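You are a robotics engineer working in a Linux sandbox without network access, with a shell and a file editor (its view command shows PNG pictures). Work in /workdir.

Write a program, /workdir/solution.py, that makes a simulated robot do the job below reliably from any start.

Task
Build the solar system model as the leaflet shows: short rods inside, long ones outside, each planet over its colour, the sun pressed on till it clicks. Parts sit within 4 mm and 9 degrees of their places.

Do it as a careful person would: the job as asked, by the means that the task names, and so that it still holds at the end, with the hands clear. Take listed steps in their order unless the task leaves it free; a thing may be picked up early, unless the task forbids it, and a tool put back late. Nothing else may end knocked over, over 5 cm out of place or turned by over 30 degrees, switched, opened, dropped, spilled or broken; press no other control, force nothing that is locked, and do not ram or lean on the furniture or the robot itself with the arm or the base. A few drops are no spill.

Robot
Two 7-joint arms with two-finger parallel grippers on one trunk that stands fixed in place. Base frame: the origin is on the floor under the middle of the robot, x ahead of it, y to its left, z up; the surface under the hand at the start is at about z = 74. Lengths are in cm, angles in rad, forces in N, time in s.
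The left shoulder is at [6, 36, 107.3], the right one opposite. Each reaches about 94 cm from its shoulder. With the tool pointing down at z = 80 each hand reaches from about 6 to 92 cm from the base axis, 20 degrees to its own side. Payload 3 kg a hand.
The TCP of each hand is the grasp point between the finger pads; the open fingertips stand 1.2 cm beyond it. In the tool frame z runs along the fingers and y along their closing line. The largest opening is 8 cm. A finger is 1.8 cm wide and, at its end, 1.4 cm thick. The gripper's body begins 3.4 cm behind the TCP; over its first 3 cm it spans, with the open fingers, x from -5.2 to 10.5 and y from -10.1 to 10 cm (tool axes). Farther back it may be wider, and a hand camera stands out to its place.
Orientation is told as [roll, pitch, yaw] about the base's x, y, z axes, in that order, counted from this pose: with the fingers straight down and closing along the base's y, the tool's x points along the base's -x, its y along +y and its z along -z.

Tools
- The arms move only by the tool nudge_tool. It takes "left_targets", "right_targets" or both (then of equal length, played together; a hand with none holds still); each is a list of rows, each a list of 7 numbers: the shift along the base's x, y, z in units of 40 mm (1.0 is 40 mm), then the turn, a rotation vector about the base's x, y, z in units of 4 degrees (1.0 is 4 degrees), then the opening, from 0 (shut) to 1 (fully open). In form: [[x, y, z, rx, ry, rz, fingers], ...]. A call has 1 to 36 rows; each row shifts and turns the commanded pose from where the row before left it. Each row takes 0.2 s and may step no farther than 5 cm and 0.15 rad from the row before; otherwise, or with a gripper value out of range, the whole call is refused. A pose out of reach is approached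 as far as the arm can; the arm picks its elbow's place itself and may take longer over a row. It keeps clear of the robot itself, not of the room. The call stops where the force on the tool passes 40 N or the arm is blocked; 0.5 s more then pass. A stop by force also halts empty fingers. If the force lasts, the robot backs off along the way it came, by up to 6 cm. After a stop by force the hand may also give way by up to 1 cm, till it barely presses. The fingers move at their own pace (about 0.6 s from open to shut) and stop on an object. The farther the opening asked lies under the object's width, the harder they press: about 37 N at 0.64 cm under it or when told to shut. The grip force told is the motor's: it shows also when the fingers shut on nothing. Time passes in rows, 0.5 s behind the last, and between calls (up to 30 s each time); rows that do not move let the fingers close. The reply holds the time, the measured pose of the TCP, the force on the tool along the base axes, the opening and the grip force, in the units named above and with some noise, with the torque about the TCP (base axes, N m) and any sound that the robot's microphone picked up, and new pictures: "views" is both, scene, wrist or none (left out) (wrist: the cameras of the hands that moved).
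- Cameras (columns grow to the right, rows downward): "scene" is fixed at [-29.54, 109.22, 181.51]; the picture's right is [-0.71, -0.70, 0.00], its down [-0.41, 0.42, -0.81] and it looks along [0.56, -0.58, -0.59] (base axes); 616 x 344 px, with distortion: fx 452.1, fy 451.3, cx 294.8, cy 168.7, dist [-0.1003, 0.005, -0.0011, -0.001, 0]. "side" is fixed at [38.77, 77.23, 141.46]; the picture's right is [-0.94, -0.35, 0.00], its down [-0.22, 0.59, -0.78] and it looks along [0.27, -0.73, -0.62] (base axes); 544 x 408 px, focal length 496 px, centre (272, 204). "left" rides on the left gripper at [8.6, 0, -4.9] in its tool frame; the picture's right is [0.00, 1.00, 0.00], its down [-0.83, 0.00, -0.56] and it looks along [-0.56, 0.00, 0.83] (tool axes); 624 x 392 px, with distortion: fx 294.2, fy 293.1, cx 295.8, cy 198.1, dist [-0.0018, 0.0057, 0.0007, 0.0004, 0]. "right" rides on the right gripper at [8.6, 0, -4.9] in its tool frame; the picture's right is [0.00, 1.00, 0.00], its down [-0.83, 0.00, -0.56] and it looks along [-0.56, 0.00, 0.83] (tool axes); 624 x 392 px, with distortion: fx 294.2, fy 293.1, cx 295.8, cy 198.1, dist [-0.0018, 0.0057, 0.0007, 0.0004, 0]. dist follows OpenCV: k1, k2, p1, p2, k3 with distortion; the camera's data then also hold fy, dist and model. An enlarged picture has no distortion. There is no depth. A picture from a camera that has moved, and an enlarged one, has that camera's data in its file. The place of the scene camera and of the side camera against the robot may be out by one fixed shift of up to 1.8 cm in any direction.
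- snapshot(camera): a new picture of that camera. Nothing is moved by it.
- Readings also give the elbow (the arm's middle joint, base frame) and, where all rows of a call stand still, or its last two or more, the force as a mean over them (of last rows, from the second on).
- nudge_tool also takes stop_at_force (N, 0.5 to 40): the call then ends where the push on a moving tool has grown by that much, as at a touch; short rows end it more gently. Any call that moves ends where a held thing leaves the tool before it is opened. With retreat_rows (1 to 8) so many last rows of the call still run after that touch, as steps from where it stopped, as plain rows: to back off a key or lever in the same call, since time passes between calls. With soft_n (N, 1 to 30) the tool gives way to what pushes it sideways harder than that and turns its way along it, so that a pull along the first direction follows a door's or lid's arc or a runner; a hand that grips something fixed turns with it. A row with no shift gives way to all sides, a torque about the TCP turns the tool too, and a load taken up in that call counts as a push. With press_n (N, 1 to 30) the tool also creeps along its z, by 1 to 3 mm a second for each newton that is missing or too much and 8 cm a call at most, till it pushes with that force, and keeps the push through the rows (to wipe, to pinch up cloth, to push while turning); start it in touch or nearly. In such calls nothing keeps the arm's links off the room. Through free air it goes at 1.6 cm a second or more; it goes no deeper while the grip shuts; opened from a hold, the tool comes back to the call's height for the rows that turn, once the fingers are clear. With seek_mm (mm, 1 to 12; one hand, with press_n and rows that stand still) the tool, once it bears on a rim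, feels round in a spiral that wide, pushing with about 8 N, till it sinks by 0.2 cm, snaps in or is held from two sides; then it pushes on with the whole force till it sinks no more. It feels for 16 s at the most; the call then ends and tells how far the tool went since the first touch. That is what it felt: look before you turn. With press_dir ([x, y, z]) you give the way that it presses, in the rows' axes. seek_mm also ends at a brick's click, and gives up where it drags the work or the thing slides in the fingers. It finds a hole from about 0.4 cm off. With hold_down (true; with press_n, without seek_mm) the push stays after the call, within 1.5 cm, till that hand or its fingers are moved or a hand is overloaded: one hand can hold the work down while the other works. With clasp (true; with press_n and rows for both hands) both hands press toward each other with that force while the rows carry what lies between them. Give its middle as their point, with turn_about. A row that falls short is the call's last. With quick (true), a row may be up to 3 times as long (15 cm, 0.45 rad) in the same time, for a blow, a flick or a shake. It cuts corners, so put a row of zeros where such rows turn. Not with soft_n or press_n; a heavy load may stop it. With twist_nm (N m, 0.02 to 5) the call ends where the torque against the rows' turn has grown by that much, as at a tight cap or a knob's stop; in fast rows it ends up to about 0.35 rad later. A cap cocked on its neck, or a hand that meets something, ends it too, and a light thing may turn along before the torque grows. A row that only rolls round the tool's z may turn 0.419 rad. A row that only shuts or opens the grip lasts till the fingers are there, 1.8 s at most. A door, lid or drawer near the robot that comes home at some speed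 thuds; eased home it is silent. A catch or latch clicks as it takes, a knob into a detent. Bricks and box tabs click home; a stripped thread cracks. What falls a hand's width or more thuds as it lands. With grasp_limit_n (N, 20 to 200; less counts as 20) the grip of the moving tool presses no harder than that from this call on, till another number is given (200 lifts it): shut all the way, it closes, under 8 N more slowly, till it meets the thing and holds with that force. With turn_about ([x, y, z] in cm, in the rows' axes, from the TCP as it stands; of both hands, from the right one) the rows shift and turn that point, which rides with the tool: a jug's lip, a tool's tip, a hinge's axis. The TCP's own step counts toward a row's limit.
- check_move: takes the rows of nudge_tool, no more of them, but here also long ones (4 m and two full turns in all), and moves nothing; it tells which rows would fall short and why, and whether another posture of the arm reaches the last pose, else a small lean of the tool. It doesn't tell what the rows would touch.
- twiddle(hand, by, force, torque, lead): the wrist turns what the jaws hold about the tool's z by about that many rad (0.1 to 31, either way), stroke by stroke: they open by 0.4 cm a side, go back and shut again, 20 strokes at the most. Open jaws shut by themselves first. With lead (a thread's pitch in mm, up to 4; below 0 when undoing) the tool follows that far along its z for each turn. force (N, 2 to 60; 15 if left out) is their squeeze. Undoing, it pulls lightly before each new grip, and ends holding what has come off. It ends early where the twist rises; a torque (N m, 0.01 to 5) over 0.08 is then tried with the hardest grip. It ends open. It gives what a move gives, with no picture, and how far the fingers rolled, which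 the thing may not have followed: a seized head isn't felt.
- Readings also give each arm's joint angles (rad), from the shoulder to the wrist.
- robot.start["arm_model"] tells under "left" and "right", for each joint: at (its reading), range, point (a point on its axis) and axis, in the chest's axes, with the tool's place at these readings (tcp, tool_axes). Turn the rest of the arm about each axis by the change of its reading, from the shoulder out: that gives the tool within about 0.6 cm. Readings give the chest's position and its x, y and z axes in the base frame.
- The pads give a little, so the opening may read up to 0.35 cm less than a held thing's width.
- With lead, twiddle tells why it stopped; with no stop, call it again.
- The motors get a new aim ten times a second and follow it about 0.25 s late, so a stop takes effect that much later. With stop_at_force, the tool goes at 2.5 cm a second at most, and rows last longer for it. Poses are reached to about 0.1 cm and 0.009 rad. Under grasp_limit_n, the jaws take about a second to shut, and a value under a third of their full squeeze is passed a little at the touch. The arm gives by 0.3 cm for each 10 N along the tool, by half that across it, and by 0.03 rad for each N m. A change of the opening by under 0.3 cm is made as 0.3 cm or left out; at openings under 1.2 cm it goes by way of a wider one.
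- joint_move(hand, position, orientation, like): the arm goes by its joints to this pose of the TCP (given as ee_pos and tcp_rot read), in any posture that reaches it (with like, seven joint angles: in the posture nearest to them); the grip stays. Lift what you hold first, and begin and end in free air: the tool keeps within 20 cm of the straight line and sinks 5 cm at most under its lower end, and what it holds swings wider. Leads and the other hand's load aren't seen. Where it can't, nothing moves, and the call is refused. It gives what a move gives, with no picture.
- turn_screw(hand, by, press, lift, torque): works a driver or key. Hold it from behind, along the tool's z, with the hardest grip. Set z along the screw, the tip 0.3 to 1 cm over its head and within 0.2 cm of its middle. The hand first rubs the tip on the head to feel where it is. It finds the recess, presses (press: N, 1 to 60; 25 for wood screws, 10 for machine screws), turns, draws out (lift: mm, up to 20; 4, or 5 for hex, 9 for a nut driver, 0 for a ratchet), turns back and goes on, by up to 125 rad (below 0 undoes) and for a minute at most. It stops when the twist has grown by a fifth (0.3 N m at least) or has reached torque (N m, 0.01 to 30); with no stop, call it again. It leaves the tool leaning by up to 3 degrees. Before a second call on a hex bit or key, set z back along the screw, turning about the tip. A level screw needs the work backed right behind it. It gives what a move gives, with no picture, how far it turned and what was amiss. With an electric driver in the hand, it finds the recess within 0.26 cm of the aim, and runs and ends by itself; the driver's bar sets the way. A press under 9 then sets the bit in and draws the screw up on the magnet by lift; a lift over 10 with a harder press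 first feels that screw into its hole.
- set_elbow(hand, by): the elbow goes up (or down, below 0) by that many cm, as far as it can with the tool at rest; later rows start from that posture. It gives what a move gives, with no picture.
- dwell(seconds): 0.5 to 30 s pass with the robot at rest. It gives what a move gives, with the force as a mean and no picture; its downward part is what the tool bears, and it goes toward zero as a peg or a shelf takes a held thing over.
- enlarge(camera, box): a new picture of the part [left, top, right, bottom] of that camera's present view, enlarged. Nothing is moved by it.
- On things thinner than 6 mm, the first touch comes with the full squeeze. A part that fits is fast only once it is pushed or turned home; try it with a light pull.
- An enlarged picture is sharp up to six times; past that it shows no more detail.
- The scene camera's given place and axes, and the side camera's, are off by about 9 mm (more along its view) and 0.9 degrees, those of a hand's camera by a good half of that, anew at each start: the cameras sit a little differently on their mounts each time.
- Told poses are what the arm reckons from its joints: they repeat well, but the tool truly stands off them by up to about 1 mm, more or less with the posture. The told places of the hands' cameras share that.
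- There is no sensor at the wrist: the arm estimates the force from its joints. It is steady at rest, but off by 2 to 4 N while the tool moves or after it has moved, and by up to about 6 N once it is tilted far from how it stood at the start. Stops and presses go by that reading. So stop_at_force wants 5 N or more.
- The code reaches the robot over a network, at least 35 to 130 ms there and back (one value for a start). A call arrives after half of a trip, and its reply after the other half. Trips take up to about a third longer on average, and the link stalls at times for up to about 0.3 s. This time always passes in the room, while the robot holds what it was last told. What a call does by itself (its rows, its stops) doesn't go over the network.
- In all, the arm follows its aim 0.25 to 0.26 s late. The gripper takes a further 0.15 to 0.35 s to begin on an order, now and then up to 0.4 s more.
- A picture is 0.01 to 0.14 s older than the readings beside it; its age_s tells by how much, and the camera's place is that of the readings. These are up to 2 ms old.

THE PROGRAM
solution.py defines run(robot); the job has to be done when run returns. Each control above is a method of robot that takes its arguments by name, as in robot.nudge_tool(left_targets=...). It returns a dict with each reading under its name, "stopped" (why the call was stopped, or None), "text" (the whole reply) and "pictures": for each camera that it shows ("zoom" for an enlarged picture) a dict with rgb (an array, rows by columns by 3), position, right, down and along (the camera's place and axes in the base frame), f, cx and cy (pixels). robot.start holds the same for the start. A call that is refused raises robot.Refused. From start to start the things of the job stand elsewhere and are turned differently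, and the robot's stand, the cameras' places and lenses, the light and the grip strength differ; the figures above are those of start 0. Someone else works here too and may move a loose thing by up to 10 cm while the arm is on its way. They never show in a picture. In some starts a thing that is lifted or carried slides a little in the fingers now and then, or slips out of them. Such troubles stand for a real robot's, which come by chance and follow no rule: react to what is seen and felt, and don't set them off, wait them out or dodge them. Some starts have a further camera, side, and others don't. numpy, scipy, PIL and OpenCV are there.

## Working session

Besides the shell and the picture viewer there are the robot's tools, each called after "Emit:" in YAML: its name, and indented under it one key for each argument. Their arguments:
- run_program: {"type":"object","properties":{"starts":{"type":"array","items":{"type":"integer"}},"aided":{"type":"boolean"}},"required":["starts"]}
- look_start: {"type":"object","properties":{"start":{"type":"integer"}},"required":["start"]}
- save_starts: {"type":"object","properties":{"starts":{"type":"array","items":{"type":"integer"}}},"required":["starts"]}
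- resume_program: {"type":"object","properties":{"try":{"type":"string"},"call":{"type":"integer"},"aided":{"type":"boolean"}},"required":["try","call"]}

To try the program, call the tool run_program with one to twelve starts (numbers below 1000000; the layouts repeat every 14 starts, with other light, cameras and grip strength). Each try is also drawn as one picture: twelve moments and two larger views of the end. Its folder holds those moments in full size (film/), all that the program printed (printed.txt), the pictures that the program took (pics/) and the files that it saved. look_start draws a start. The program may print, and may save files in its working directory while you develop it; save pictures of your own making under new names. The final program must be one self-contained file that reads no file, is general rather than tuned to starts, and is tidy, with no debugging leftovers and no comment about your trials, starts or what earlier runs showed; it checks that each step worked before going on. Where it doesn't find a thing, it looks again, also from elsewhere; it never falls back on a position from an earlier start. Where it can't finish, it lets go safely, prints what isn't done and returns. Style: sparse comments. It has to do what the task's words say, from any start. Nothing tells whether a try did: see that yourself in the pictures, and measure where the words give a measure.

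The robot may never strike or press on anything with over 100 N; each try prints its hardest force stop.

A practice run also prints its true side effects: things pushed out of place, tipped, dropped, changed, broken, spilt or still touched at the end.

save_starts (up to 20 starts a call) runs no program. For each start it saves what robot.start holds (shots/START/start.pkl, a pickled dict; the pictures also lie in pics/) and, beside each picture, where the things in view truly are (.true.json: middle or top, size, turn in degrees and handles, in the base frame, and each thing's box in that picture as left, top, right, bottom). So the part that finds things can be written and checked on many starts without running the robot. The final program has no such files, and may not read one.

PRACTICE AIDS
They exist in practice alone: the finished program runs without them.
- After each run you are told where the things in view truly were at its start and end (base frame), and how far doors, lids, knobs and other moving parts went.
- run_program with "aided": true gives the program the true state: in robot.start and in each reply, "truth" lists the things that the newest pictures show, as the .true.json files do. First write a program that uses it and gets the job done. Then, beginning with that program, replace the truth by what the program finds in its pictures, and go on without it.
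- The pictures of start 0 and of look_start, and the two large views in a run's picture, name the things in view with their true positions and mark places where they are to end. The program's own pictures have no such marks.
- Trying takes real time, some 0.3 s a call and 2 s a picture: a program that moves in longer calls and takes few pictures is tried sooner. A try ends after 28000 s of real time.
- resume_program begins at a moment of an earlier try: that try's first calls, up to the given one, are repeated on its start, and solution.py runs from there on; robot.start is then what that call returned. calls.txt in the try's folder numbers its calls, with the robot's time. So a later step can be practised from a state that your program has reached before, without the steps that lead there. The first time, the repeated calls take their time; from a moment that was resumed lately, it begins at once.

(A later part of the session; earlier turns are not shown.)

```bash
cd /workdir && cat src/h_close.py src/i_plan.py
```

```text
# ---------------------------------------------------------------- measuring one thing from near by

def measure_ball(shot, part, guess, reach, slack, normal=UP):
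    """Seeks the ball within reach of the guess: in the plane with that normal or, if that fits clearly better,
    up to slack nearer or farther. Gives its middle and a score."""
    way = unit(guess - shot.pos)
    normal = np.copysign(1, normal @ way) * normal + 0.15 * way
    level = [a - way * (a @ normal) / (way @ normal) for a in across(way)]

    def seek(frame):
        centre = guess
        for half, step, depth in ((reach, 0.09, span_of(slack, 0.3)), (0.09, 0.03, span_of(0.3, 0.1))):
            centres = centre + grid(*[span_of(half, step), span_of(half, step), depth][:len(frame)]) @ frame
            score = agreement(shot, [ball_outline(shot, centres, part.radius, 32)])
            centre = centres[(score - 0.08 * np.minimum(np.abs((centres - guess) @ way), 1)).argmax()]
        x, share = fit_edges([shot], lambda x, s: [ball_outline(s, centre + x @ frame, part.radius)],
                             np.zeros(len(frame)), 0.15, (2.5, 1.5))
        return share - 0.15 * len(frame), centre + x @ frame, score.max()

    _, centre, score = max(seek(np.array(level)), seek(np.array(level + [way])), key=lambda found: found[0])
    return centre, score * min(2 * np.sqrt(tint_match(shot, part, centre[None])[0]), 1)


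def hole_of(shot, part, centre):
    """The way from the ball's middle to its hole, if that shows: a dark disc in a pale rim."""
    ways = globe(int(1500 * part.radius ** 2))
    ways = ways[(ways * unit(shot.pos - centre - part.drop * ways)).sum(-1) > 0.4]
    mouth, out = (centre + part.drop * ways)[:, None], around(ways, 12)
    grey = np.log(np.maximum(shot.soft.sum(-1), 0) + 30)
    bore = shot.colours(mouth - 0.1 * ways[:, None] + 0.25 * out, grey)
    rim = mouth + (0.72 if part.name == "the sun" else 0.6) * out
    pale = dist(tint_of(shot.colours(rim).mean(1))[:, :2] - shot.mat[:2], (-0.1, 0.15))
    score = np.percentile(shot.colours(rim, grey), 20, axis=1) - np.percentile(bore, 80, axis=1) - np.maximum(pale - 0.15, 0)
    return ways[score.argmax()], score.max()


def bands_of(shot, part, centre):
    """The axis of a banded ball (either way round), if its bands show clearly."""
    ways = globe(12000)
    points = centre + part.radius * ways
    keep = ((ways * unit(shot.pos - points)).sum(-1) > 0.55) & shot.inside(shot.project(points), 6) & ~hidden(shot, points)
    ways, points = ways[keep], points[keep]
    logs = np.log(np.maximum(shot.soft, 0) + 20)
    size = shot.fx * part.radius / dist(centre, shot.pos)
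    detail = (cv2.GaussianBlur(logs, (0, 0), size / 80) - cv2.GaussianBlur(logs, (0, 0), size / 25)).sum(-1)
    along = sum((shot.colours(points + 0.02 * a, detail) - shot.colours(points - 0.02 * a, detail))[:, None] * np.cross(ways, a)
                for a in across(ways))
    weight = np.minimum(dist(along) / np.percentile(dist(along), 75), 1) ** 2
    along, trust = unit(along), weight
    for _ in range(6):
        axis = np.linalg.eigh((along * trust[:, None]).T @ along)[1][:, 0]
        trust = weight / (1 + (along @ axis / 0.15) ** 2)
    return axis, trust.sum() / weight.sum()


def axis_of(shot, part, centre, believed):
    """The ball's axis as far as the picture tells it, else None."""
    hole, contrast = hole_of(shot, part, centre)
    axis = -hole if contrast > 0.35 else None
    if part.name in BANDED:
        pole, share = bands_of(shot, part, centre)
        if share > 0.5:
            facing = pole @ unit(shot.pos - centre)
            hint = axis if axis is not None else facing * pole if abs(facing) > 0.7 else believed
            axis = pole if pole @ hint > 0 else -pole
    return axis


def markings(shot, part, centre):
    """The picture of a ball without its shading, and where that holds."""
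    rows, cols = shot.rgb.shape[:2]
    rays = shot.ray(grid(np.arange(rows), np.arange(cols))[:, ::-1].astype(float))
    face = (dist(np.cross(rays, centre - shot.pos)) < 0.9 * part.radius).reshape(rows, cols, 1).astype(np.float32)
    size = shot.fx * part.radius / dist(centre, shot.pos)
    logs = np.log(np.maximum(shot.soft, 0) + 20) * face
    fine, coarse = (cv2.GaussianBlur(logs, (0, 0), size * k) / (cv2.GaussianBlur(face, (0, 0), size * k)[..., None] + 1e-4)
                    for k in (0.025, 0.08))
    return np.tanh((fine - coarse) / 0.05) * face


def skin_of(shot, part, centre):
    """Directions from the ball's middle, and its markings there."""
    ways = globe(2000)
    points = centre + part.radius * ways
    ways = ways[((ways * unit(shot.pos - points)).sum(-1) > 0.55) & ~hidden(shot, points)]
    return ways, shot.colours(centre + part.radius * ways, markings(shot, part, centre))


def roll_of(shot, part, centre, ways, marks):
    """The turn that lays a remembered skin on the ball as it shows now, and how well it then fits."""
    image, best = markings(shot, part, centre), np.eye(3)
    for half, step in ((0.55, 0.061), (0.06, 0.015)):
        vectors = grid(*[span_of(half, step)] * 3)
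        vectors = vectors[dist(vectors) < 1.1 * half]
        turns = turn(vectors) @ best
        turned = ways @ turns.transpose(0, 2, 1)
        points = centre + part.radius * turned
        seen = (((turned * unit(shot.pos - points)).sum(-1) > 0.48) & shot.inside(shot.project(points)))[..., None]
        now = shot.colours(points, image) * seen
        score = (now * marks).sum((1, 2)) / np.sqrt(((now ** 2).sum((1, 2)) + 5) * ((seen * marks ** 2).sum((1, 2)) + 5))
        best = turns[(score - 0.1 * dist(vectors)).argmax()]
    return best, score.max()


def rod_score(shot, feet, axes, begin, length):
    """Seen end-on, a rod's sides and foot lie behind its top and count for nothing."""
    sides, top, *foot = (agreement(shot, [edge]) for edge in rod_outline(shot, feet, axes, begin, length))
    tops = feet + length * axes
    apart = np.radians(angle(tops - shot.pos, feet + begin * axes - shot.pos)) * dist(tops, shot.pos) / ROD_R
    shown = np.clip(apart - 0.5, 0, 1)
    return (top + shown * (sides + sum(foot)) + (1 - shown) * 0.35 * (1 + len(foot))) / (2 + len(foot))


def measure_rod(shot, part, top, axis, begin, basis, ranges):
    """Tries the rod at all moves along the basis (a shift of its top, a change of its axis), and refines the best one."""
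    length, moves = 2 * part.drop, grid(*ranges) @ basis
    tops, axes = top + moves[:, :3], unit(axis + moves[:, 3:])
    score = rod_score(shot, tops - length * axes, axes, begin, length)
    k = (score - 0.08 * np.minimum(dist(moves[:, :3]) + length * dist(moves[:, 3:]), 1)).argmax()

    def pose(x):
        move = moves[k] + x @ basis
        new = unit(axis + move[3:])
        return top + move[:3] - length * new, new

    x, _ = fit_edges([shot], lambda x, s: rod_outline(s, *pose(x), begin, length, 16), np.zeros(len(basis)),
                     [4 * (r[1] - r[0]) for r in ranges], (2.5, 1.5))
    foot, axis = pose(x)
    return foot + part.drop * axis, axis, score[k]


def moves_in_plane(axis, side):
    """A rod's shift along its axis, its shift to the side and its turn to that side."""
    return np.array([[*axis, 0, 0, 0], [*side, 0, 0, 0], [0, 0, 0, *side]])


# ---------------------------------------------------------------- choosing a hand and how it leans

ATTITUDES = attitude(*grid(np.arange(-180, 180, 7.5), np.arange(-50, 81, 5.0)).T)
LOOK_HEIGHT = 4.5


def clearance(table, pos, rot, width, balls):
    """For each pose, the gripper's least distance from the balls, the ground and the leaflet behind the base."""
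    rim = np.c_[table.base[:3] - 0.9 * UP + (BASE_R - 0.8) * ring(72), np.full(72, 0.9)]
    balls = np.r_[balls, rim]
    balls = balls[dist(balls[:, None, :3], pos[::4]).min(1) < 24]
    local = (balls[:, :3] - pos[:, None]) @ rot
    gap = (gripper_gap(local, width) - balls[:, 3]).min(1, initial=9)
    own = gripper_points(width, 3)
    points = pos[:, None] + own @ rot.transpose(0, 2, 1)
    over = points[..., 2] - table.ground(points) + np.where(own[:, 2] > -2.3, 2.0, -0.2)
    before = table.base[0] + BASE_R + 2 + 0.3 * (points[..., 2] - table.level) - points[..., 0]
    return np.minimum(gap, np.minimum(over, before).min(1))


def tips_lift(table, pos, rot, width, floor=-np.inf):
    """How much higher the tool has to be for its fingertips to stay off the ground."""
    tips = grid([-0.9, 0.9], np.outer([-1, 1], [width / 2 - 0.8, width / 2 + 1.4]).ravel(), [1.2])
    tips = pos[..., None, :] + tips @ np.swapaxes(rot, -1, -2)
    ground = table.ground(tips[..., None, :] + 0.4 * ring(4)).max(-1)
    return np.maximum(np.maximum(ground, floor) + 0.1 - tips[..., 2], 0).max(-1)


def screened(eyes, target, radius, balls):
    """Whether something bulky stands between each eye and a ball of that radius at target."""
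    balls = balls[balls[:, 3] > 0.6]
    way = (target - eyes)[..., None, :]
    share = np.maximum(((balls[:, :3] - eyes[..., None, :]) * way).sum(-1) / dist(way) ** 2, 0)
    miss = dist(eyes[..., None, :] + share[..., None] * way, balls[:, :3])
    return ((miss < balls[:, 3] + share * radius) & (share < 1 - radius / dist(way))).any(-1)


def nest_floor(part, middle):
    return -np.inf if part.is_rod else middle[2] - part.radius + 0.15


@dataclass
class Plan:
    cost: float
    arm: Arm
    part: Part
    spot: Spot
    take: np.ndarray
    leave: np.ndarray
    early: float
    axis: np.ndarray
    grip: float


class Planner:
    """Weighs the attitudes of each hand for taking a part and for leaving it at a spot."""

    def __init__(self, table, arms, shunned, gone=()):
        self.table, self.arms, self.shunned, self.gone, self.known = table, arms, shunned, gone, {}
        upright = [about(2, np.radians(np.arange(0, 360, 7.5))) @ turn(swing(arm.hold[1], UP)) for arm in arms if arm.held]
        self.rots = np.concatenate([ATTITUDES] + upright)
        self.leans = np.round(np.degrees(np.arctan2(self.rots[:, 2, 0], -self.rots[:, 2, 2])))

    def costs(self, arm, part, middle, axis, grip, opening):
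        """The cost of each attitude for holding the part at that pose, for a hand that comes straight down."""
        point = middle + grip * axis
        key = (arm.side, part, opening, *np.round(point, 2), *np.round(axis, 2))
            square = np.abs(self.rots[:, :, 1] @ axis) < (0.08 if part.is_rod or part.name == "Saturn" else 2)
            self.known[key] = np.full(len(self.rots), np.inf)
            if square.any():
                self.known[key][square] = self.weigh(arm, part, point, self.rots[square], nest_floor(part, middle), opening)
        return self.known[key] + ((self.leans - 25) / 35) ** 2 + 8 * self.rots[:, 2, 1] ** 2

    def weigh(self, arm, part, point, rots, floor, opening):
        pos = point - rots @ POCKET
        lift = tips_lift(self.table, pos, rots, opening, floor)
        pos = pos + lift[:, None] * UP
        cost, _, wrist = arm.posture(pos, rots)
        cost += 4 * lift ** 2 + np.where(lift > (1.1 if part.is_rod else 0.8), np.inf, 0)
        ok = np.isfinite(cost)
        if ok.any():
            balls = self.table.balls(part, *self.gone)
            others = balls[dist(balls[:, :2], point[:2]) > 0.45]
            gap = np.minimum((dist(wrist[ok, None], balls[:, :3]) - balls[:, 3]).min(1), wrist[ok, 2] - self.table.level) - 7
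            for height in np.linspace(0, LOOK_HEIGHT, 4):
                gap = np.minimum(gap, clearance(self.table, pos[ok] + height * UP, rots[ok], opening, others))
            cost[ok] += np.where(gap > 0.15, 2.5 / np.maximum(gap, 0.15) ** 1.3, np.inf)
        for side, place, rot in self.shunned:
            if side == arm.side and dist(place[:2], point[:2]) < 1:
                cost += 1.5 + 6 * (np.einsum("nij,ij->n", rots, rot) > 2.8)
        return cost + max(-arm.sign * point[1] - 25, 0) / 3

    def take_costs(self, arm, part, pos, axis, grip):
        eyes = pos + grip * axis + LOOK_HEIGHT * UP + self.rots @ arm.mount[0]
        blind = screened(eyes, pos, 0.8 * part.radius, self.table.balls(part, *self.gone))
        return self.costs(arm, part, pos, axis, grip, part.width + GAPE) + 8 * blind

    def leave_costs(self, arm, part, spot, grip):
        """Also how far over its seat the part is let go: a crowded place is left early, once the part is guided."""
        seat, depth = spot.seat(part), spot.depth(part)
        choices = np.array([0.15, depth - 0.6] if depth > 1 and spot.kind != "pin" else [0.0])
        if part.is_rod and depth:
            choices = choices[part.drop + grip - depth + choices > 1.6]
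        cost = np.array([self.costs(arm, part, seat + early * UP, spot.axis, grip, part.width + LOOSE)
                         + 1.5 * (early > 0.2) for early in choices])
        return cost.min(0), choices[cost.argmin(0)]

    def grips(self, part):
        """Plans for taking hold of a part and leaving it where it is."""
        costs = [(arm, self.take_costs(arm, part, part.pos, UP, part.grip)) for arm in self.arms]
        return [Plan(cost[k], arm, part, part.spot, self.rots[k], self.rots[k], 0.0, UP, part.grip)
                for arm, cost in costs for k in cost.argsort()[:3] if np.isfinite(cost[k])]

    def plans(self, part, spot, pos=None, axis=None):
        """The best plans of each hand, from where the part is or from the pose given."""
        for arm in self.arms:
            if arm.held is part and pos is None:
                return self.pair(arm, part, spot, part.axis, arm.grip, arm.rot[None], np.zeros(1))
        pos, axis = (part.pos, part.axis) if pos is None else (pos, axis)
        holds = [(axis, part.grip)]
        if part.is_rod and abs(axis[2]) < 0.9:
            holds = [(way, share * part.grip) for way in (axis, -axis) for share in (1, 0.5, 0)]
        return [plan for arm in self.arms if max(dist(pos, arm.shoulder), dist(spot.top, arm.shoulder)) < 96
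                for way, grip in holds for plan in
                self.pair(arm, part, spot, way, grip, self.rots, self.take_costs(arm, part, pos, way, grip) + dist(pos, spot.top) / 12)]

    def pair(self, arm, part, spot, axis, grip, takes, take):
        """For each lean at the taking, the best pair of attitudes that brings the part to the spot as it has to be there."""
        i = np.flatnonzero(np.isfinite(take))
        if not len(i):
            return []
        leave, early = self.leave_costs(arm, part, spot, grip)
        j, rots = np.flatnonzero(np.isfinite(leave)), self.rots
        tilt = np.degrees(np.arccos(np.clip((axis @ takes[i]) @ (spot.axis @ rots[j]).T, -1, 1)))
        on_flat, least = part.leeway
        if spot.nests(part):
            most = 180 if arm.held is part else max(angle(axis, UP) - 20, 0 if part.spot else least + 10)
            extra = np.where((tilt > least) & (tilt < most), np.maximum(tilt - 60, 0) / 5, np.inf)
        else:
            extra = np.where(tilt < (on_flat if spot.kind == "flat" else 4.5), tilt / 2.5, np.inf)
        total = take[i, None] + leave[j] + extra + (angle(takes[i, None, :, 1], rots[j, :, 1]) / 150) ** 2
        found = []
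        for lean in np.unique(self.leans[i]) if len(j) else ():
            rows = np.flatnonzero(self.leans[i] == lean)
            row, col = np.unravel_index(total[rows].argmin(), (len(rows), len(j)))
            found.append(Plan(total[rows[row], col], arm, part, spot, takes[i[rows[row]]], rots[j[col]], early[j[col]], axis, grip))
        return [plan for plan in found if np.isfinite(plan.cost)]

    def free_mouths(self, part, near):
        free = [s for s in self.table.holders + self.table.sockets if self.table.part_at(s) in (None, part)]
        return sorted(free, key=lambda s: dist(s.top, near))[:5]

    def by_way_of(self, part, spots, goals, price=3):
        """Moves to the spots, each with the cost of the best move from there to one of the goals."""
        moves = []
        for spot in spots:
            first = self.plans(part, spot)
            then = [m.cost for goal in goals if first for m in self.plans(part, goal, spot.seat(part), spot.axis)]
            moves += [replace(m, cost=m.cost + min(then, default=40) + price) for m in first]
        return moves

    def next_moves(self, parts, goal):
        """Moves that bring one of the parts to the goal, or on its way there."""
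        table = self.table
        moves = [m for p in parts if p.is_rod or p.true_axis for m in self.plans(p, goal)]
        if min((m.cost for m in moves), default=np.inf) < 20:
            return moves
        part = min(parts, key=lambda p: dist(p.pos, goal.top) + p.tilt)
        upright = part.true_axis and part.tilt < 5
        nears = [np.r_[table.base[0] - 12, 0.3 * table.base[1], table.base[2]]] + [part.pos] * int(not upright)
        spots = [s for near in nears for s in (self.free_mouths(part, near) if part.is_rod else table.flat_spots(part, near, 5))]
        spots = [s for s in dict.fromkeys(spots) if s is not goal and not (upright and dist(s.seat(part), part.pos) < 1)]
        moves += self.by_way_of(part, spots, [goal])
        if part.is_rod and not moves:
            # A rod that cannot be raised from where it lies is laid down where it can.
            flats = [s for way in LEVEL_WAYS[::12] for s in table.flat_spots(part, part.pos, 2, way)]
            moves += self.by_way_of(part, flats, spots[:3])
        if not part.is_rod and not upright:
            moves += self.by_way_of(part, self.free_mouths(part, part.pos), [], 5)
        return moves

    def spots_aside(self, part, away):
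        table = self.table
        spots = [s for s in table.holders if not table.part_at(s) and dist(s.top[:2], away[:2]) > HAND_ROOM]
        spots = spots[:4] if part.is_rod or not part.true_axis else []
        spots += table.flat_spots(part, part.pos, 4, UP, away)
        if part.is_rod and part.tilt > 20:
            spots += [s for way in LEVEL_WAYS[::18] for s in table.flat_spots(part, part.pos, 2, way, away)]
        return spots

    def blocker(self, part, spots, fixed):
        """One of the fewest parts that have to make way before the part can go to one of the spots."""
        def enough(gone):
            planner = Planner(self.table, self.arms, self.shunned, gone)
            return any(planner.plans(part, spot) for spot in spots)

        gone = [p for p in self.table.parts if p.pos is not None and p not in fixed and p.spot is not self.table.pin
                and dist(p.pos, part.pos) < 22]
        if not enough(gone):
            return None
        for other in sorted(gone, key=lambda p: (not self.table.rider(p), -dist(p.pos, part.pos))):
            rest = [p for p in gone if p is not other]
            if enough(rest):
                gone = rest
        return max(gone, key=lambda p: p.pos[2], default=None)
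```

```bash
cd /workdir && sed -n 1,360p src/j_build.py
```

```text
# ---------------------------------------------------------------- the job

class Builder:
    def __init__(self, robot):
        self.robot = robot
        self.arms = [Arm(robot, "left"), Arm(robot, "right")]
        self.table, self.steps, self.done, self.shunned, self.searches, self.clicked = None, [], [], [], Counter(), False

    # ---- moving about

    def gap_along(self, arm, poses):
        """The least room that the hand and its load have on the way through the poses, and their lowest point."""
        positions, rotations = (np.concatenate(part) for part in zip(*arm.path(poses[1:], 0.8, poses[0])))
        balls = self.table.balls(arm.held)
        gap, low = clearance(self.table, positions, rotations, max(arm.width, arm.opening), balls).min(), positions[:, 2].min() - 1.5
        if arm.held:
            own = arm.held.balls(*arm.hold)
            points = positions[:, None] + own[:, :3] @ rotations.transpose(0, 2, 1)
            room = np.minimum((dist(points[:, :, None], balls[:, :3]) - balls[:, 3]).min(-1), points[..., 2] - self.table.ground(points))
            gap, low = min(gap, (room - own[:, 3]).min()), min(low, (points[..., 2] - own[:, 3]).min())
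        return gap, low

    def routes(self, arm, pos, rot):
        """Up as far as needed, across and down: straight, or by way of an easy pose, or drawing in on the way up."""
        (p0, r0), lowest = arm.aim, max(arm.aim[0][2], pos[2])
        inward = unit(((p0 + pos) / 2 - arm.shoulder) * [1, 1, 0])
        easy = (arm.shoulder + 62 * inward, attitude(np.degrees(np.arctan2(inward[1], inward[0])), 15))
        floor = self.table.level + 6.5 * (dist(p0[:2], pos[:2]) > 3)
        for first in (p0, p0 - 4 * unit((p0 - arm.shoulder) * [1, 1, 0])):
            for between in ([], [easy], [(easy[0], r0), (easy[0], rot)]):
                for height in np.arange(lowest, max(lowest, 104) + 0.1, 1.0):
                    level = [(np.r_[p[:2], height], r) for p, r in [(first, r0)] + between + [(pos, rot)]]
                    gap, low = self.gap_along(arm, level)
                    if gap > 1.0 and low > floor:
                        if first is p0 or self.gap_along(arm, [arm.aim, level[0]])[0] > 0.3:
                            yield level[int(dist(level[0][0], p0) < 0.05):] + [(pos, rot)] * int(height > pos[2] + 0.05)
                        break

    def make_room(self, arm):
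        for other in self.arms:
            if other is not arm and dist(other.pos, other.home[0]) > 1:
                self.travel(other, *other.home, False)

    def travel(self, arm, pos, rot, alone=True, again=True):
        if alone:
            self.make_room(arm)
        for poses in self.routes(arm, pos, rot):
            legs = arm.path(poses, 2.6 if arm.held else 4.0)
            if arm.can_follow(legs):
                return self.check(arm, arm.follow(legs), pos)
        if again:
            self.check(arm, arm.move(np.r_[arm.pos[:2], self.table.level + 28], arm.rot))
            if arm.pos[2] > self.table.level + 24:
                arm.unwind()
                return self.travel(arm, pos, rot, alone, False)
        self.shunned.append((arm.side, pos, rot))
        raise Trouble(f"the {arm.side} hand has no way to {np.round(pos)}")

    def check(self, arm, reply, pos=None):
        if arm.held and (arm.width < arm.held.width - 0.8 or arm.width < 0.3):
            part, arm.held = arm.held, None
            part.doubtful = part.name == "the sun"
            part.lose()
            raise Trouble(f"{part.name} slipped from the fingers")
        if reply["stopped"] or pos is not None and dist(arm.pos, pos) > 0.6:
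            raise Trouble(f"the {arm.side} hand fell short")

    def settle(self, arm, pos, rot):
        """Goes to the pose and takes up what is left of the way."""
        self.check(arm, arm.move(pos, rot, 1.2, stop_at_force=15), pos)
        for _ in range(2):
            if dist(arm.pos[:2], pos[:2]) > 0.05:
                self.check(arm, arm.shift((pos - arm.pos) * [0.8, 0.8, 0], free=False, stop_at_force=15))

    def sink(self, arm, z):
        """Straight down and slowly, till z or a touch."""
        stopped = arm.shift((z - arm.pos[2]) * UP, step=0.22, stop_at_force=12, free=False)["stopped"]
        self.check(arm, {"stopped": None})
        return stopped

    def rise(self, arm, by):
        self.check(arm, arm.move(arm.pos + by * UP, arm.rot, 1.2))

    # ---- mapping the table

    def sweep(self, arm, further):
        arm.opening, shots = 8.0, []
        for x, y, heading in ((64, 48, -10), (73, 36, 0), (63, 22, 10), (72, 10, 15), (64, 0, 25)):
            arm.move([x + further, -arm.sign * y, 95], attitude(arm.sign * heading, 34), 4.0)
            shots.append(arm.look())
        return shots

    def look_at(self, target, way):
        """Brings a hand's camera to face the target from that way off it, or else from nearer by. Gives that arm."""
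        for back in (0, 7, 14):
            for arm in sorted(self.arms, key=lambda arm: dist(arm.shoulder, target)):
                eye = target + way - back * unit((target - arm.shoulder) * [1, 1, 0])
                off = angle(ATTITUDES @ arm.mount[1][:, 2], target - eye)
                rots = ATTITUDES[off < 7]
                places = eye - rots @ arm.mount[0]
                cost = arm.strain(places, rots) + (angle(rots[:, :, 0], arm.rot[:, 0]) / 120) ** 2 + (off[off < 7] / 7) ** 2
                cost[clearance(self.table, places, rots, 8.0, self.table.balls()) < 2] = np.inf
                if cost.min(initial=99) < 12 and not arm.held:
                    arm.opening = 8.0
                    with suppress(Trouble):
                        self.travel(arm, places[cost.argmin()], rots[cost.argmin()])
                        return arm
        raise Trouble(f"no camera gets to see {np.round(target)}")

    def survey(self):
        """Finds the base, sets the cameras right and maps the table."""
        for arm in self.arms:
            if arm.pos[2] < 100:
                arm.shift((100 - arm.pos[2]) * UP)
            arm.unwind()
        shots, bases = [], []
        for arm in self.arms:
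            own, found = [], []
            for further in (0.0, 5.0, -5.0):
                own += self.sweep(arm, further)
                arm.fix = np.median([mount_from_pads(shot) for shot in own[-3:]], 0)
                found = [(shot, *find_base(shot.correct(arm.fix), TABLE_Z + MAT_H + BASE_H)) for shot in own]
                found = sorted((f for f in found if f[2] > 0.4), key=lambda f: dist(f[0].pos[:2], f[1][:2]))[:3]
                if found:
                    break
            arm.move(*arm.home, 4.0)
            if not found:
                raise Trouble("the base is not in sight")
            arm.fix, seen = calibrate([f[0] for f in found], [f[1] for f in found])
            arm.mat = mat_tint(found[0][0], seen[0])
            for shot in own:
                shot.correct(arm.fix).mat = arm.mat
            shots.append(own)
            bases.append(seen.mean(0))
        base = np.r_[np.mean(bases, 0)[:3], bases[0][3] + np.sin(bases[1][3] - bases[0][3]) / 2]
        for arm, own, seen in zip(self.arms, shots, bases):
            arm.offset = (seen - base)[:3]
            for shot in own:
                shot.pos = shot.pos - arm.offset
        shots = shots[0] + shots[1]
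        self.table = table = Table(base, shots)
        self.find_balls(shots)
        self.find_holders(shots)
        find_pegs(table, shots, table.unclaimed(0.3), 10)
        for part in table.parts:
            if part.pos is None:
                self.search(part)
            elif not part.is_rod and table.ground(part.pos) > table.level:
                # A ball may stand on a peg that does not show.
                table.add_peg(part.pos)

    def find_balls(self, shots):
        table = self.table
        found = [(score, pos, part) for part in table.parts[:9] for score, pos in
                 peaks(table, shots, part.drop + 0.05, lambda s, c: ball_score(s, part, c),
                       table.unclaimed(0.6 * part.radius), 3, part.radius + 1)]
        for score, pos, part in sorted(found, key=lambda f: -f[0]):
            taken = any(dist(pos, p.pos) < 0.8 * (p.radius + part.radius) for p in table.parts if p.pos is not None)
            if score > 0.33 and part.pos is None and not taken:
                part.pos, part.axis = pos, UP

    def find_holders(self, shots):
        table = self.table
        allowed = table.unclaimed(0.7) & (table.ground(table.cells) < table.base[2])
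        feet = [foot for score, foot in peaks(table, shots, 0, holder_score, allowed, 11) if score > 0.2]
        for foot in sorted(feet[:8], key=lambda foot: foot[1]) + feet[8:]:
            holder = Spot("holder", foot + HOLDER_H * UP)
            if len(table.holders) < 8 and self.read_spot(holder, (10, 0, 20)):
                table.holders.append(holder)

    def read_spot(self, spot, way):
        """Looks at a holder or socket at a slant and notes the rod in it. Tells whether the spot is there."""
        foot = spot.top - (HOLDER_H if spot.kind == "holder" else SOCKET_H) * UP
        with suppress(Trouble):
            arm = self.look_at(foot + 5 * UP, way)
            shot = arm.chart(foot + 5.3 * UP, 3.8)
            if spot.kind == "holder":
                foot, score = measure_holder(shot, foot)
                if score < 0.3:
                    return False
                spot.top = foot + HOLDER_H * UP
            length = standing_rod(shot, foot)
            rods = [p for p in self.table.parts if p.is_rod and p.pos is None and 2 * p.drop == length]
            for rod in rods[:1]:
                rod.pos, rod.axis, rod.spot, rod.inspected = spot.seat(rod), UP, spot, True
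            return True
        return False

    def find_base_again(self):
        table = self.table
        for aside in ((0, 0, 0), (-4, 8, 0), (-4, -8, 0)):
            arm = self.look_at(table.base[:3] + aside, 34 * UP)
            shot = arm.chart()
            base, share = fit_base(shot, table.base, table.load(), (7, 3.5, 2, 1.5))
            if share < 0.5:
                base, share = find_base(shot, table.base[2])
            if share > 0.4:
                table.move_base(base)
                return arm
        raise Trouble("the base is not in sight")

    def search(self, part):
        """Looks where the part was last seen, then around that place, then all over the table."""
        table, last = self.table, part.last
        spots = table.holders + table.sockets if part.is_rod else [table.goal_of(part)]
        for spot in spots:
            near = last is not None and dist(spot.top[:2], last[:2]) < 2.5
            if not table.part_at(spot) and part.is_rod and (near or spot.kind == "holder" and not spot.emptied):
                self.read_spot(spot, table.free_view(spot.top + 3 * UP, 1.0, 10))
            elif near and not part.is_rod:
                part.pos, part.axis, part.spot = spot.seat(part), UP, spot
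                with suppress(Trouble):
                    self.confirm(None, part)
            if part.pos is not None:
                return
        places = [] if last is None else [last + aside for aside in ((0, 0, 0), (-10, 8, 0), (4, -9, 0))]
        places += [table.base[:3] + [dx, dy, 0] for dy, dx in ((0, -14), (0, 8), (25, -14), (25, 6), (48, -8), (-25, -14), (-25, 6), (-48, -8))]
        slant = ((0, 0, 0), (-10, 8, 0), (-4, -12, 0), (8, 6, 0))[self.searches[part] % 4]
        for place in places:
            with suppress(Trouble):
                shot = self.look_at(np.r_[place[:2], table.level], 32 * UP + slant).chart()
                for _, part.pos, part.axis in loose_poses(table, shot, part)[:3]:
                    with suppress(Trouble):
                        return self.inspect(part)
                    part.pos, part.last = None, last
        self.searches[part] += 1

    # ---- measuring

    def measure(self, arm, part, slack=0.6):
        """Measures a resting part from near by. Gives the picture."""
        shot = arm.chart(part.pos, max(part.drop, part.width / 2) + 1.2)
        if not part.is_rod:
            pos, score = measure_ball(shot, part, part.pos, 1.2, slack)
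            if pos[2] < self.table.ground(pos) + part.drop - 0.4:
                pos = shot.on_level(shot.project(pos), self.table.ground(pos) + part.drop)
        elif part.tilt < 20:
            begin = part.spot.depth(part) + 0.6 if part.spot else 0
            pos, _, score = measure_rod(shot, part, part.pos + part.drop * UP, UP, begin, np.eye(6)[:2], [span_of(0.7, 0.04)] * 2)
        else:
            basis = moves_in_plane(part.axis, unit(np.cross(UP, part.axis)))
            pos, part.axis, score = measure_rod(shot, part, part.pos + part.drop * part.axis, part.axis, 0, basis,
                                                [span_of(0.7 + 0.5 * slack, 0.1), span_of(0.6 + 0.3 * slack, 0.06), span_of(0.07 + 0.07 * slack, 0.014)])
        if score < (0.35 if part.is_rod else 0.45):
            part.lose()
            raise Trouble(f"{part.name} is not where it was")
        part.pos = pos
        if not part.is_rod:
            self.judge_axis(shot, part)
            part.skin = skin_of(shot, part, part.pos)
        return shot

    def judge_axis(self, shot, part):
        axis, way = axis_of(shot, part, part.pos, part.axis), unit(part.pos - shot.pos)
        nested = part.spot is not None and part.spot.nests(part)
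        if axis is None:
            axis = UP if not nested and (part.axis @ way > 0.7 or not part.inspected) else part.axis
        part.true_axis = angle(axis, UP) < 5 and not nested
        part.axis = UP if part.true_axis else axis
        height = part.spot.seat(part)[2] if part.spot else self.table.ground(part.pos) + (part.drop if part.true_axis else part.radius)
        if way[2] < -0.7 and abs(height - part.pos[2]) < 0.4:
            part.pos = part.pos + way * (height - part.pos[2]) / way[2]

    def inspect(self, part):
        """Looks straight down on a ball, for its hole; on a loose rod also from the side, for its slope."""
        part.inspected, table = False, self.table
        if part.is_rod and part.tilt < 20:
            self.measure(self.look_at(part.pos, table.free_view(part.pos, 1.0, 11)), part)
        else:
            first = self.measure(self.look_at(part.pos, 25 * UP), part, 2.1)
            find_pegs(table, [first], dist(table.cells, part.pos[:2]) < part.width / 2 + 3, 2)
        if part.is_rod and part.tilt > 20:
            ways = 19 * UP + np.outer([11, -11], unit(np.cross(UP, part.axis)))
            way = ways[(ways[:, 0] + 30 * screened(part.pos + ways, part.pos, 2.0, table.balls(part))).argmin()]
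            shot = self.look_at(part.pos, way).chart(part.pos, part.drop + 2)
            basis = moves_in_plane(part.axis, unit(np.cross(np.cross(part.axis, first.pos - part.pos), part.axis)))
            pos, axis, score = measure_rod(shot, part, part.pos + part.drop * part.axis, part.axis, 0, basis,
                                           [span_of(0.6, 0.15), 1.2 + span_of(2.2, 0.1), span_of(0.6, 0.02)])
            if score < 0.3:
                part.lose()
                raise Trouble(f"{part.name} does not show from the side")
            ends = pos + np.outer([-part.drop, part.drop], axis)
            if np.abs(ends[:, 2] - table.ground(pos) - ROD_R).max() < 0.3:
                ends = first.on_level(first.project(ends), table.ground(pos) + ROD_R)
            part.pos, part.axis = ends.mean(0), unit(ends[1] - ends[0])
        part.inspected = True

    def measure_held(self, arm):
        """Measures where a ball sits in the fingers, and how it has rolled there."""
        part = arm.held
        shot = arm.look(part.pos, part.width / 2 + 0.9)
        axis = arm.rot @ arm.hold[1]
        pos, score = measure_ball(shot, part, part.pos, 1.0, 0.9, unit((part.pos - shot.pos) * [1, 1, 0]) + 0.2 * unit(part.pos - shot.pos))
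        if score < 0.3:
            raise Trouble(f"{part.name} does not show in the fingers")
        roll, fit = roll_of(shot, part, pos, arm.skin[0] @ arm.rot.T, arm.skin[1])
        if fit > 0.45 and angle(roll @ axis, axis) > 3:
            axis, arm.skin = roll @ axis, (arm.skin[0] @ (roll @ arm.rot).T @ arm.rot, arm.skin[1])
        seen = axis_of(shot, part, pos, axis)
        if seen is not None and angle(seen, axis) > 5:
            axis = seen
        arm.keep(pos, axis)

    def show(self, arm, rot, radius):
        """Holds the part out over the table, in sight of the other hand. Gives that hand's picture."""
        other, table, part = next(a for a in self.arms if a is not arm), self.table, arm.held
        place = np.r_[table.base[0] - 9, 0.5 * table.base[1], table.level + 22]
        self.travel(arm, place - rot @ POCKET, rot)
        eye = attitude(-90 * other.sign, -48)
        other.opening = 8.0
        self.travel(other, place - eye @ ((32 if part.is_rod else 26) * other.mount[1][:, 2] + other.mount[0]), eye, False)
        shot = other.chart(part.pos - arm.offset, radius)
        shot.pos = shot.pos + arm.offset
        return shot

    def examine(self, arm):
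        """Lets the other hand's camera see how a rod stands in the fingers, or where a ball's hole is."""
        part = arm.held
        if part.is_rod:
            shot = self.show(arm, attitude(0, 20), part.drop + 2)
            basis = moves_in_plane(part.axis, np.cross(arm.rot[:, 1], part.axis))
            pos, axis, score = measure_rod(shot, part, part.foot, -part.axis, 2.2, basis,
                                           [span_of(1.8, 0.15), span_of(2.4, 0.08), span_of(0.4, 0.02)])
            if score > 0.4:
                arm.keep(pos, -axis)
        else:
            for heading, lean in ((90, -65), (45, -50), (135, -50), (90, -25)):
                shot = self.show(arm, attitude(-heading * arm.sign, lean), part.width / 2 + 1.5)
                pos, score = measure_ball(shot, part, part.pos, 1.2, 0.3)
                hole, contrast = hole_of(shot, part, pos)
                part.true_axis = score > 0.3 and contrast > 0.35
                if part.true_axis:
                    break
            # A hole that shows nowhere lies under a finger.
            arm.keep(part.pos, -hole if part.true_axis else arm.rot[:, 1])
        part.doubtful = False

    def base_in_view(self, arm):
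        """The base as this arm reckons it from where it stands, or None."""
        shift = np.r_[arm.offset, 0]
        base, share = fit_base(arm.look(), self.table.base + shift, self.table.load() + shift, (7, 3.5, 2, 1.5))
        return base if share > 0.4 else None

    def sight(self, arm, spot):
        """The spot as this arm reckons it from where it stands."""
        guess = spot.top + arm.offset
        if spot.kind == "flat" or unit(guess - arm.pos - arm.rot @ arm.mount[0])[2] > -0.55 or (arm.rot @ arm.mount[1])[2, 2] > -0.55:
            return replace(spot, top=guess)
        if spot.kind == "holder":
            x, share = fit_edges([arm.look()], lambda x, s: holder_outline(x, 40), guess - HOLDER_H * UP, [0.15, 0.15, 0.03],
                                 (4, 2, 1.5), arm.held.balls())
            return replace(spot, top=x + HOLDER_H * UP if share > 0.3 else guess)
        base = self.base_in_view(arm)
        if base is not None:
            return replace(spot, top=with_base(spot.top, self.table.base, base))
        before = spot.top
        self.find_base_again()
        if dist(spot.top, before) > 0.3:
```

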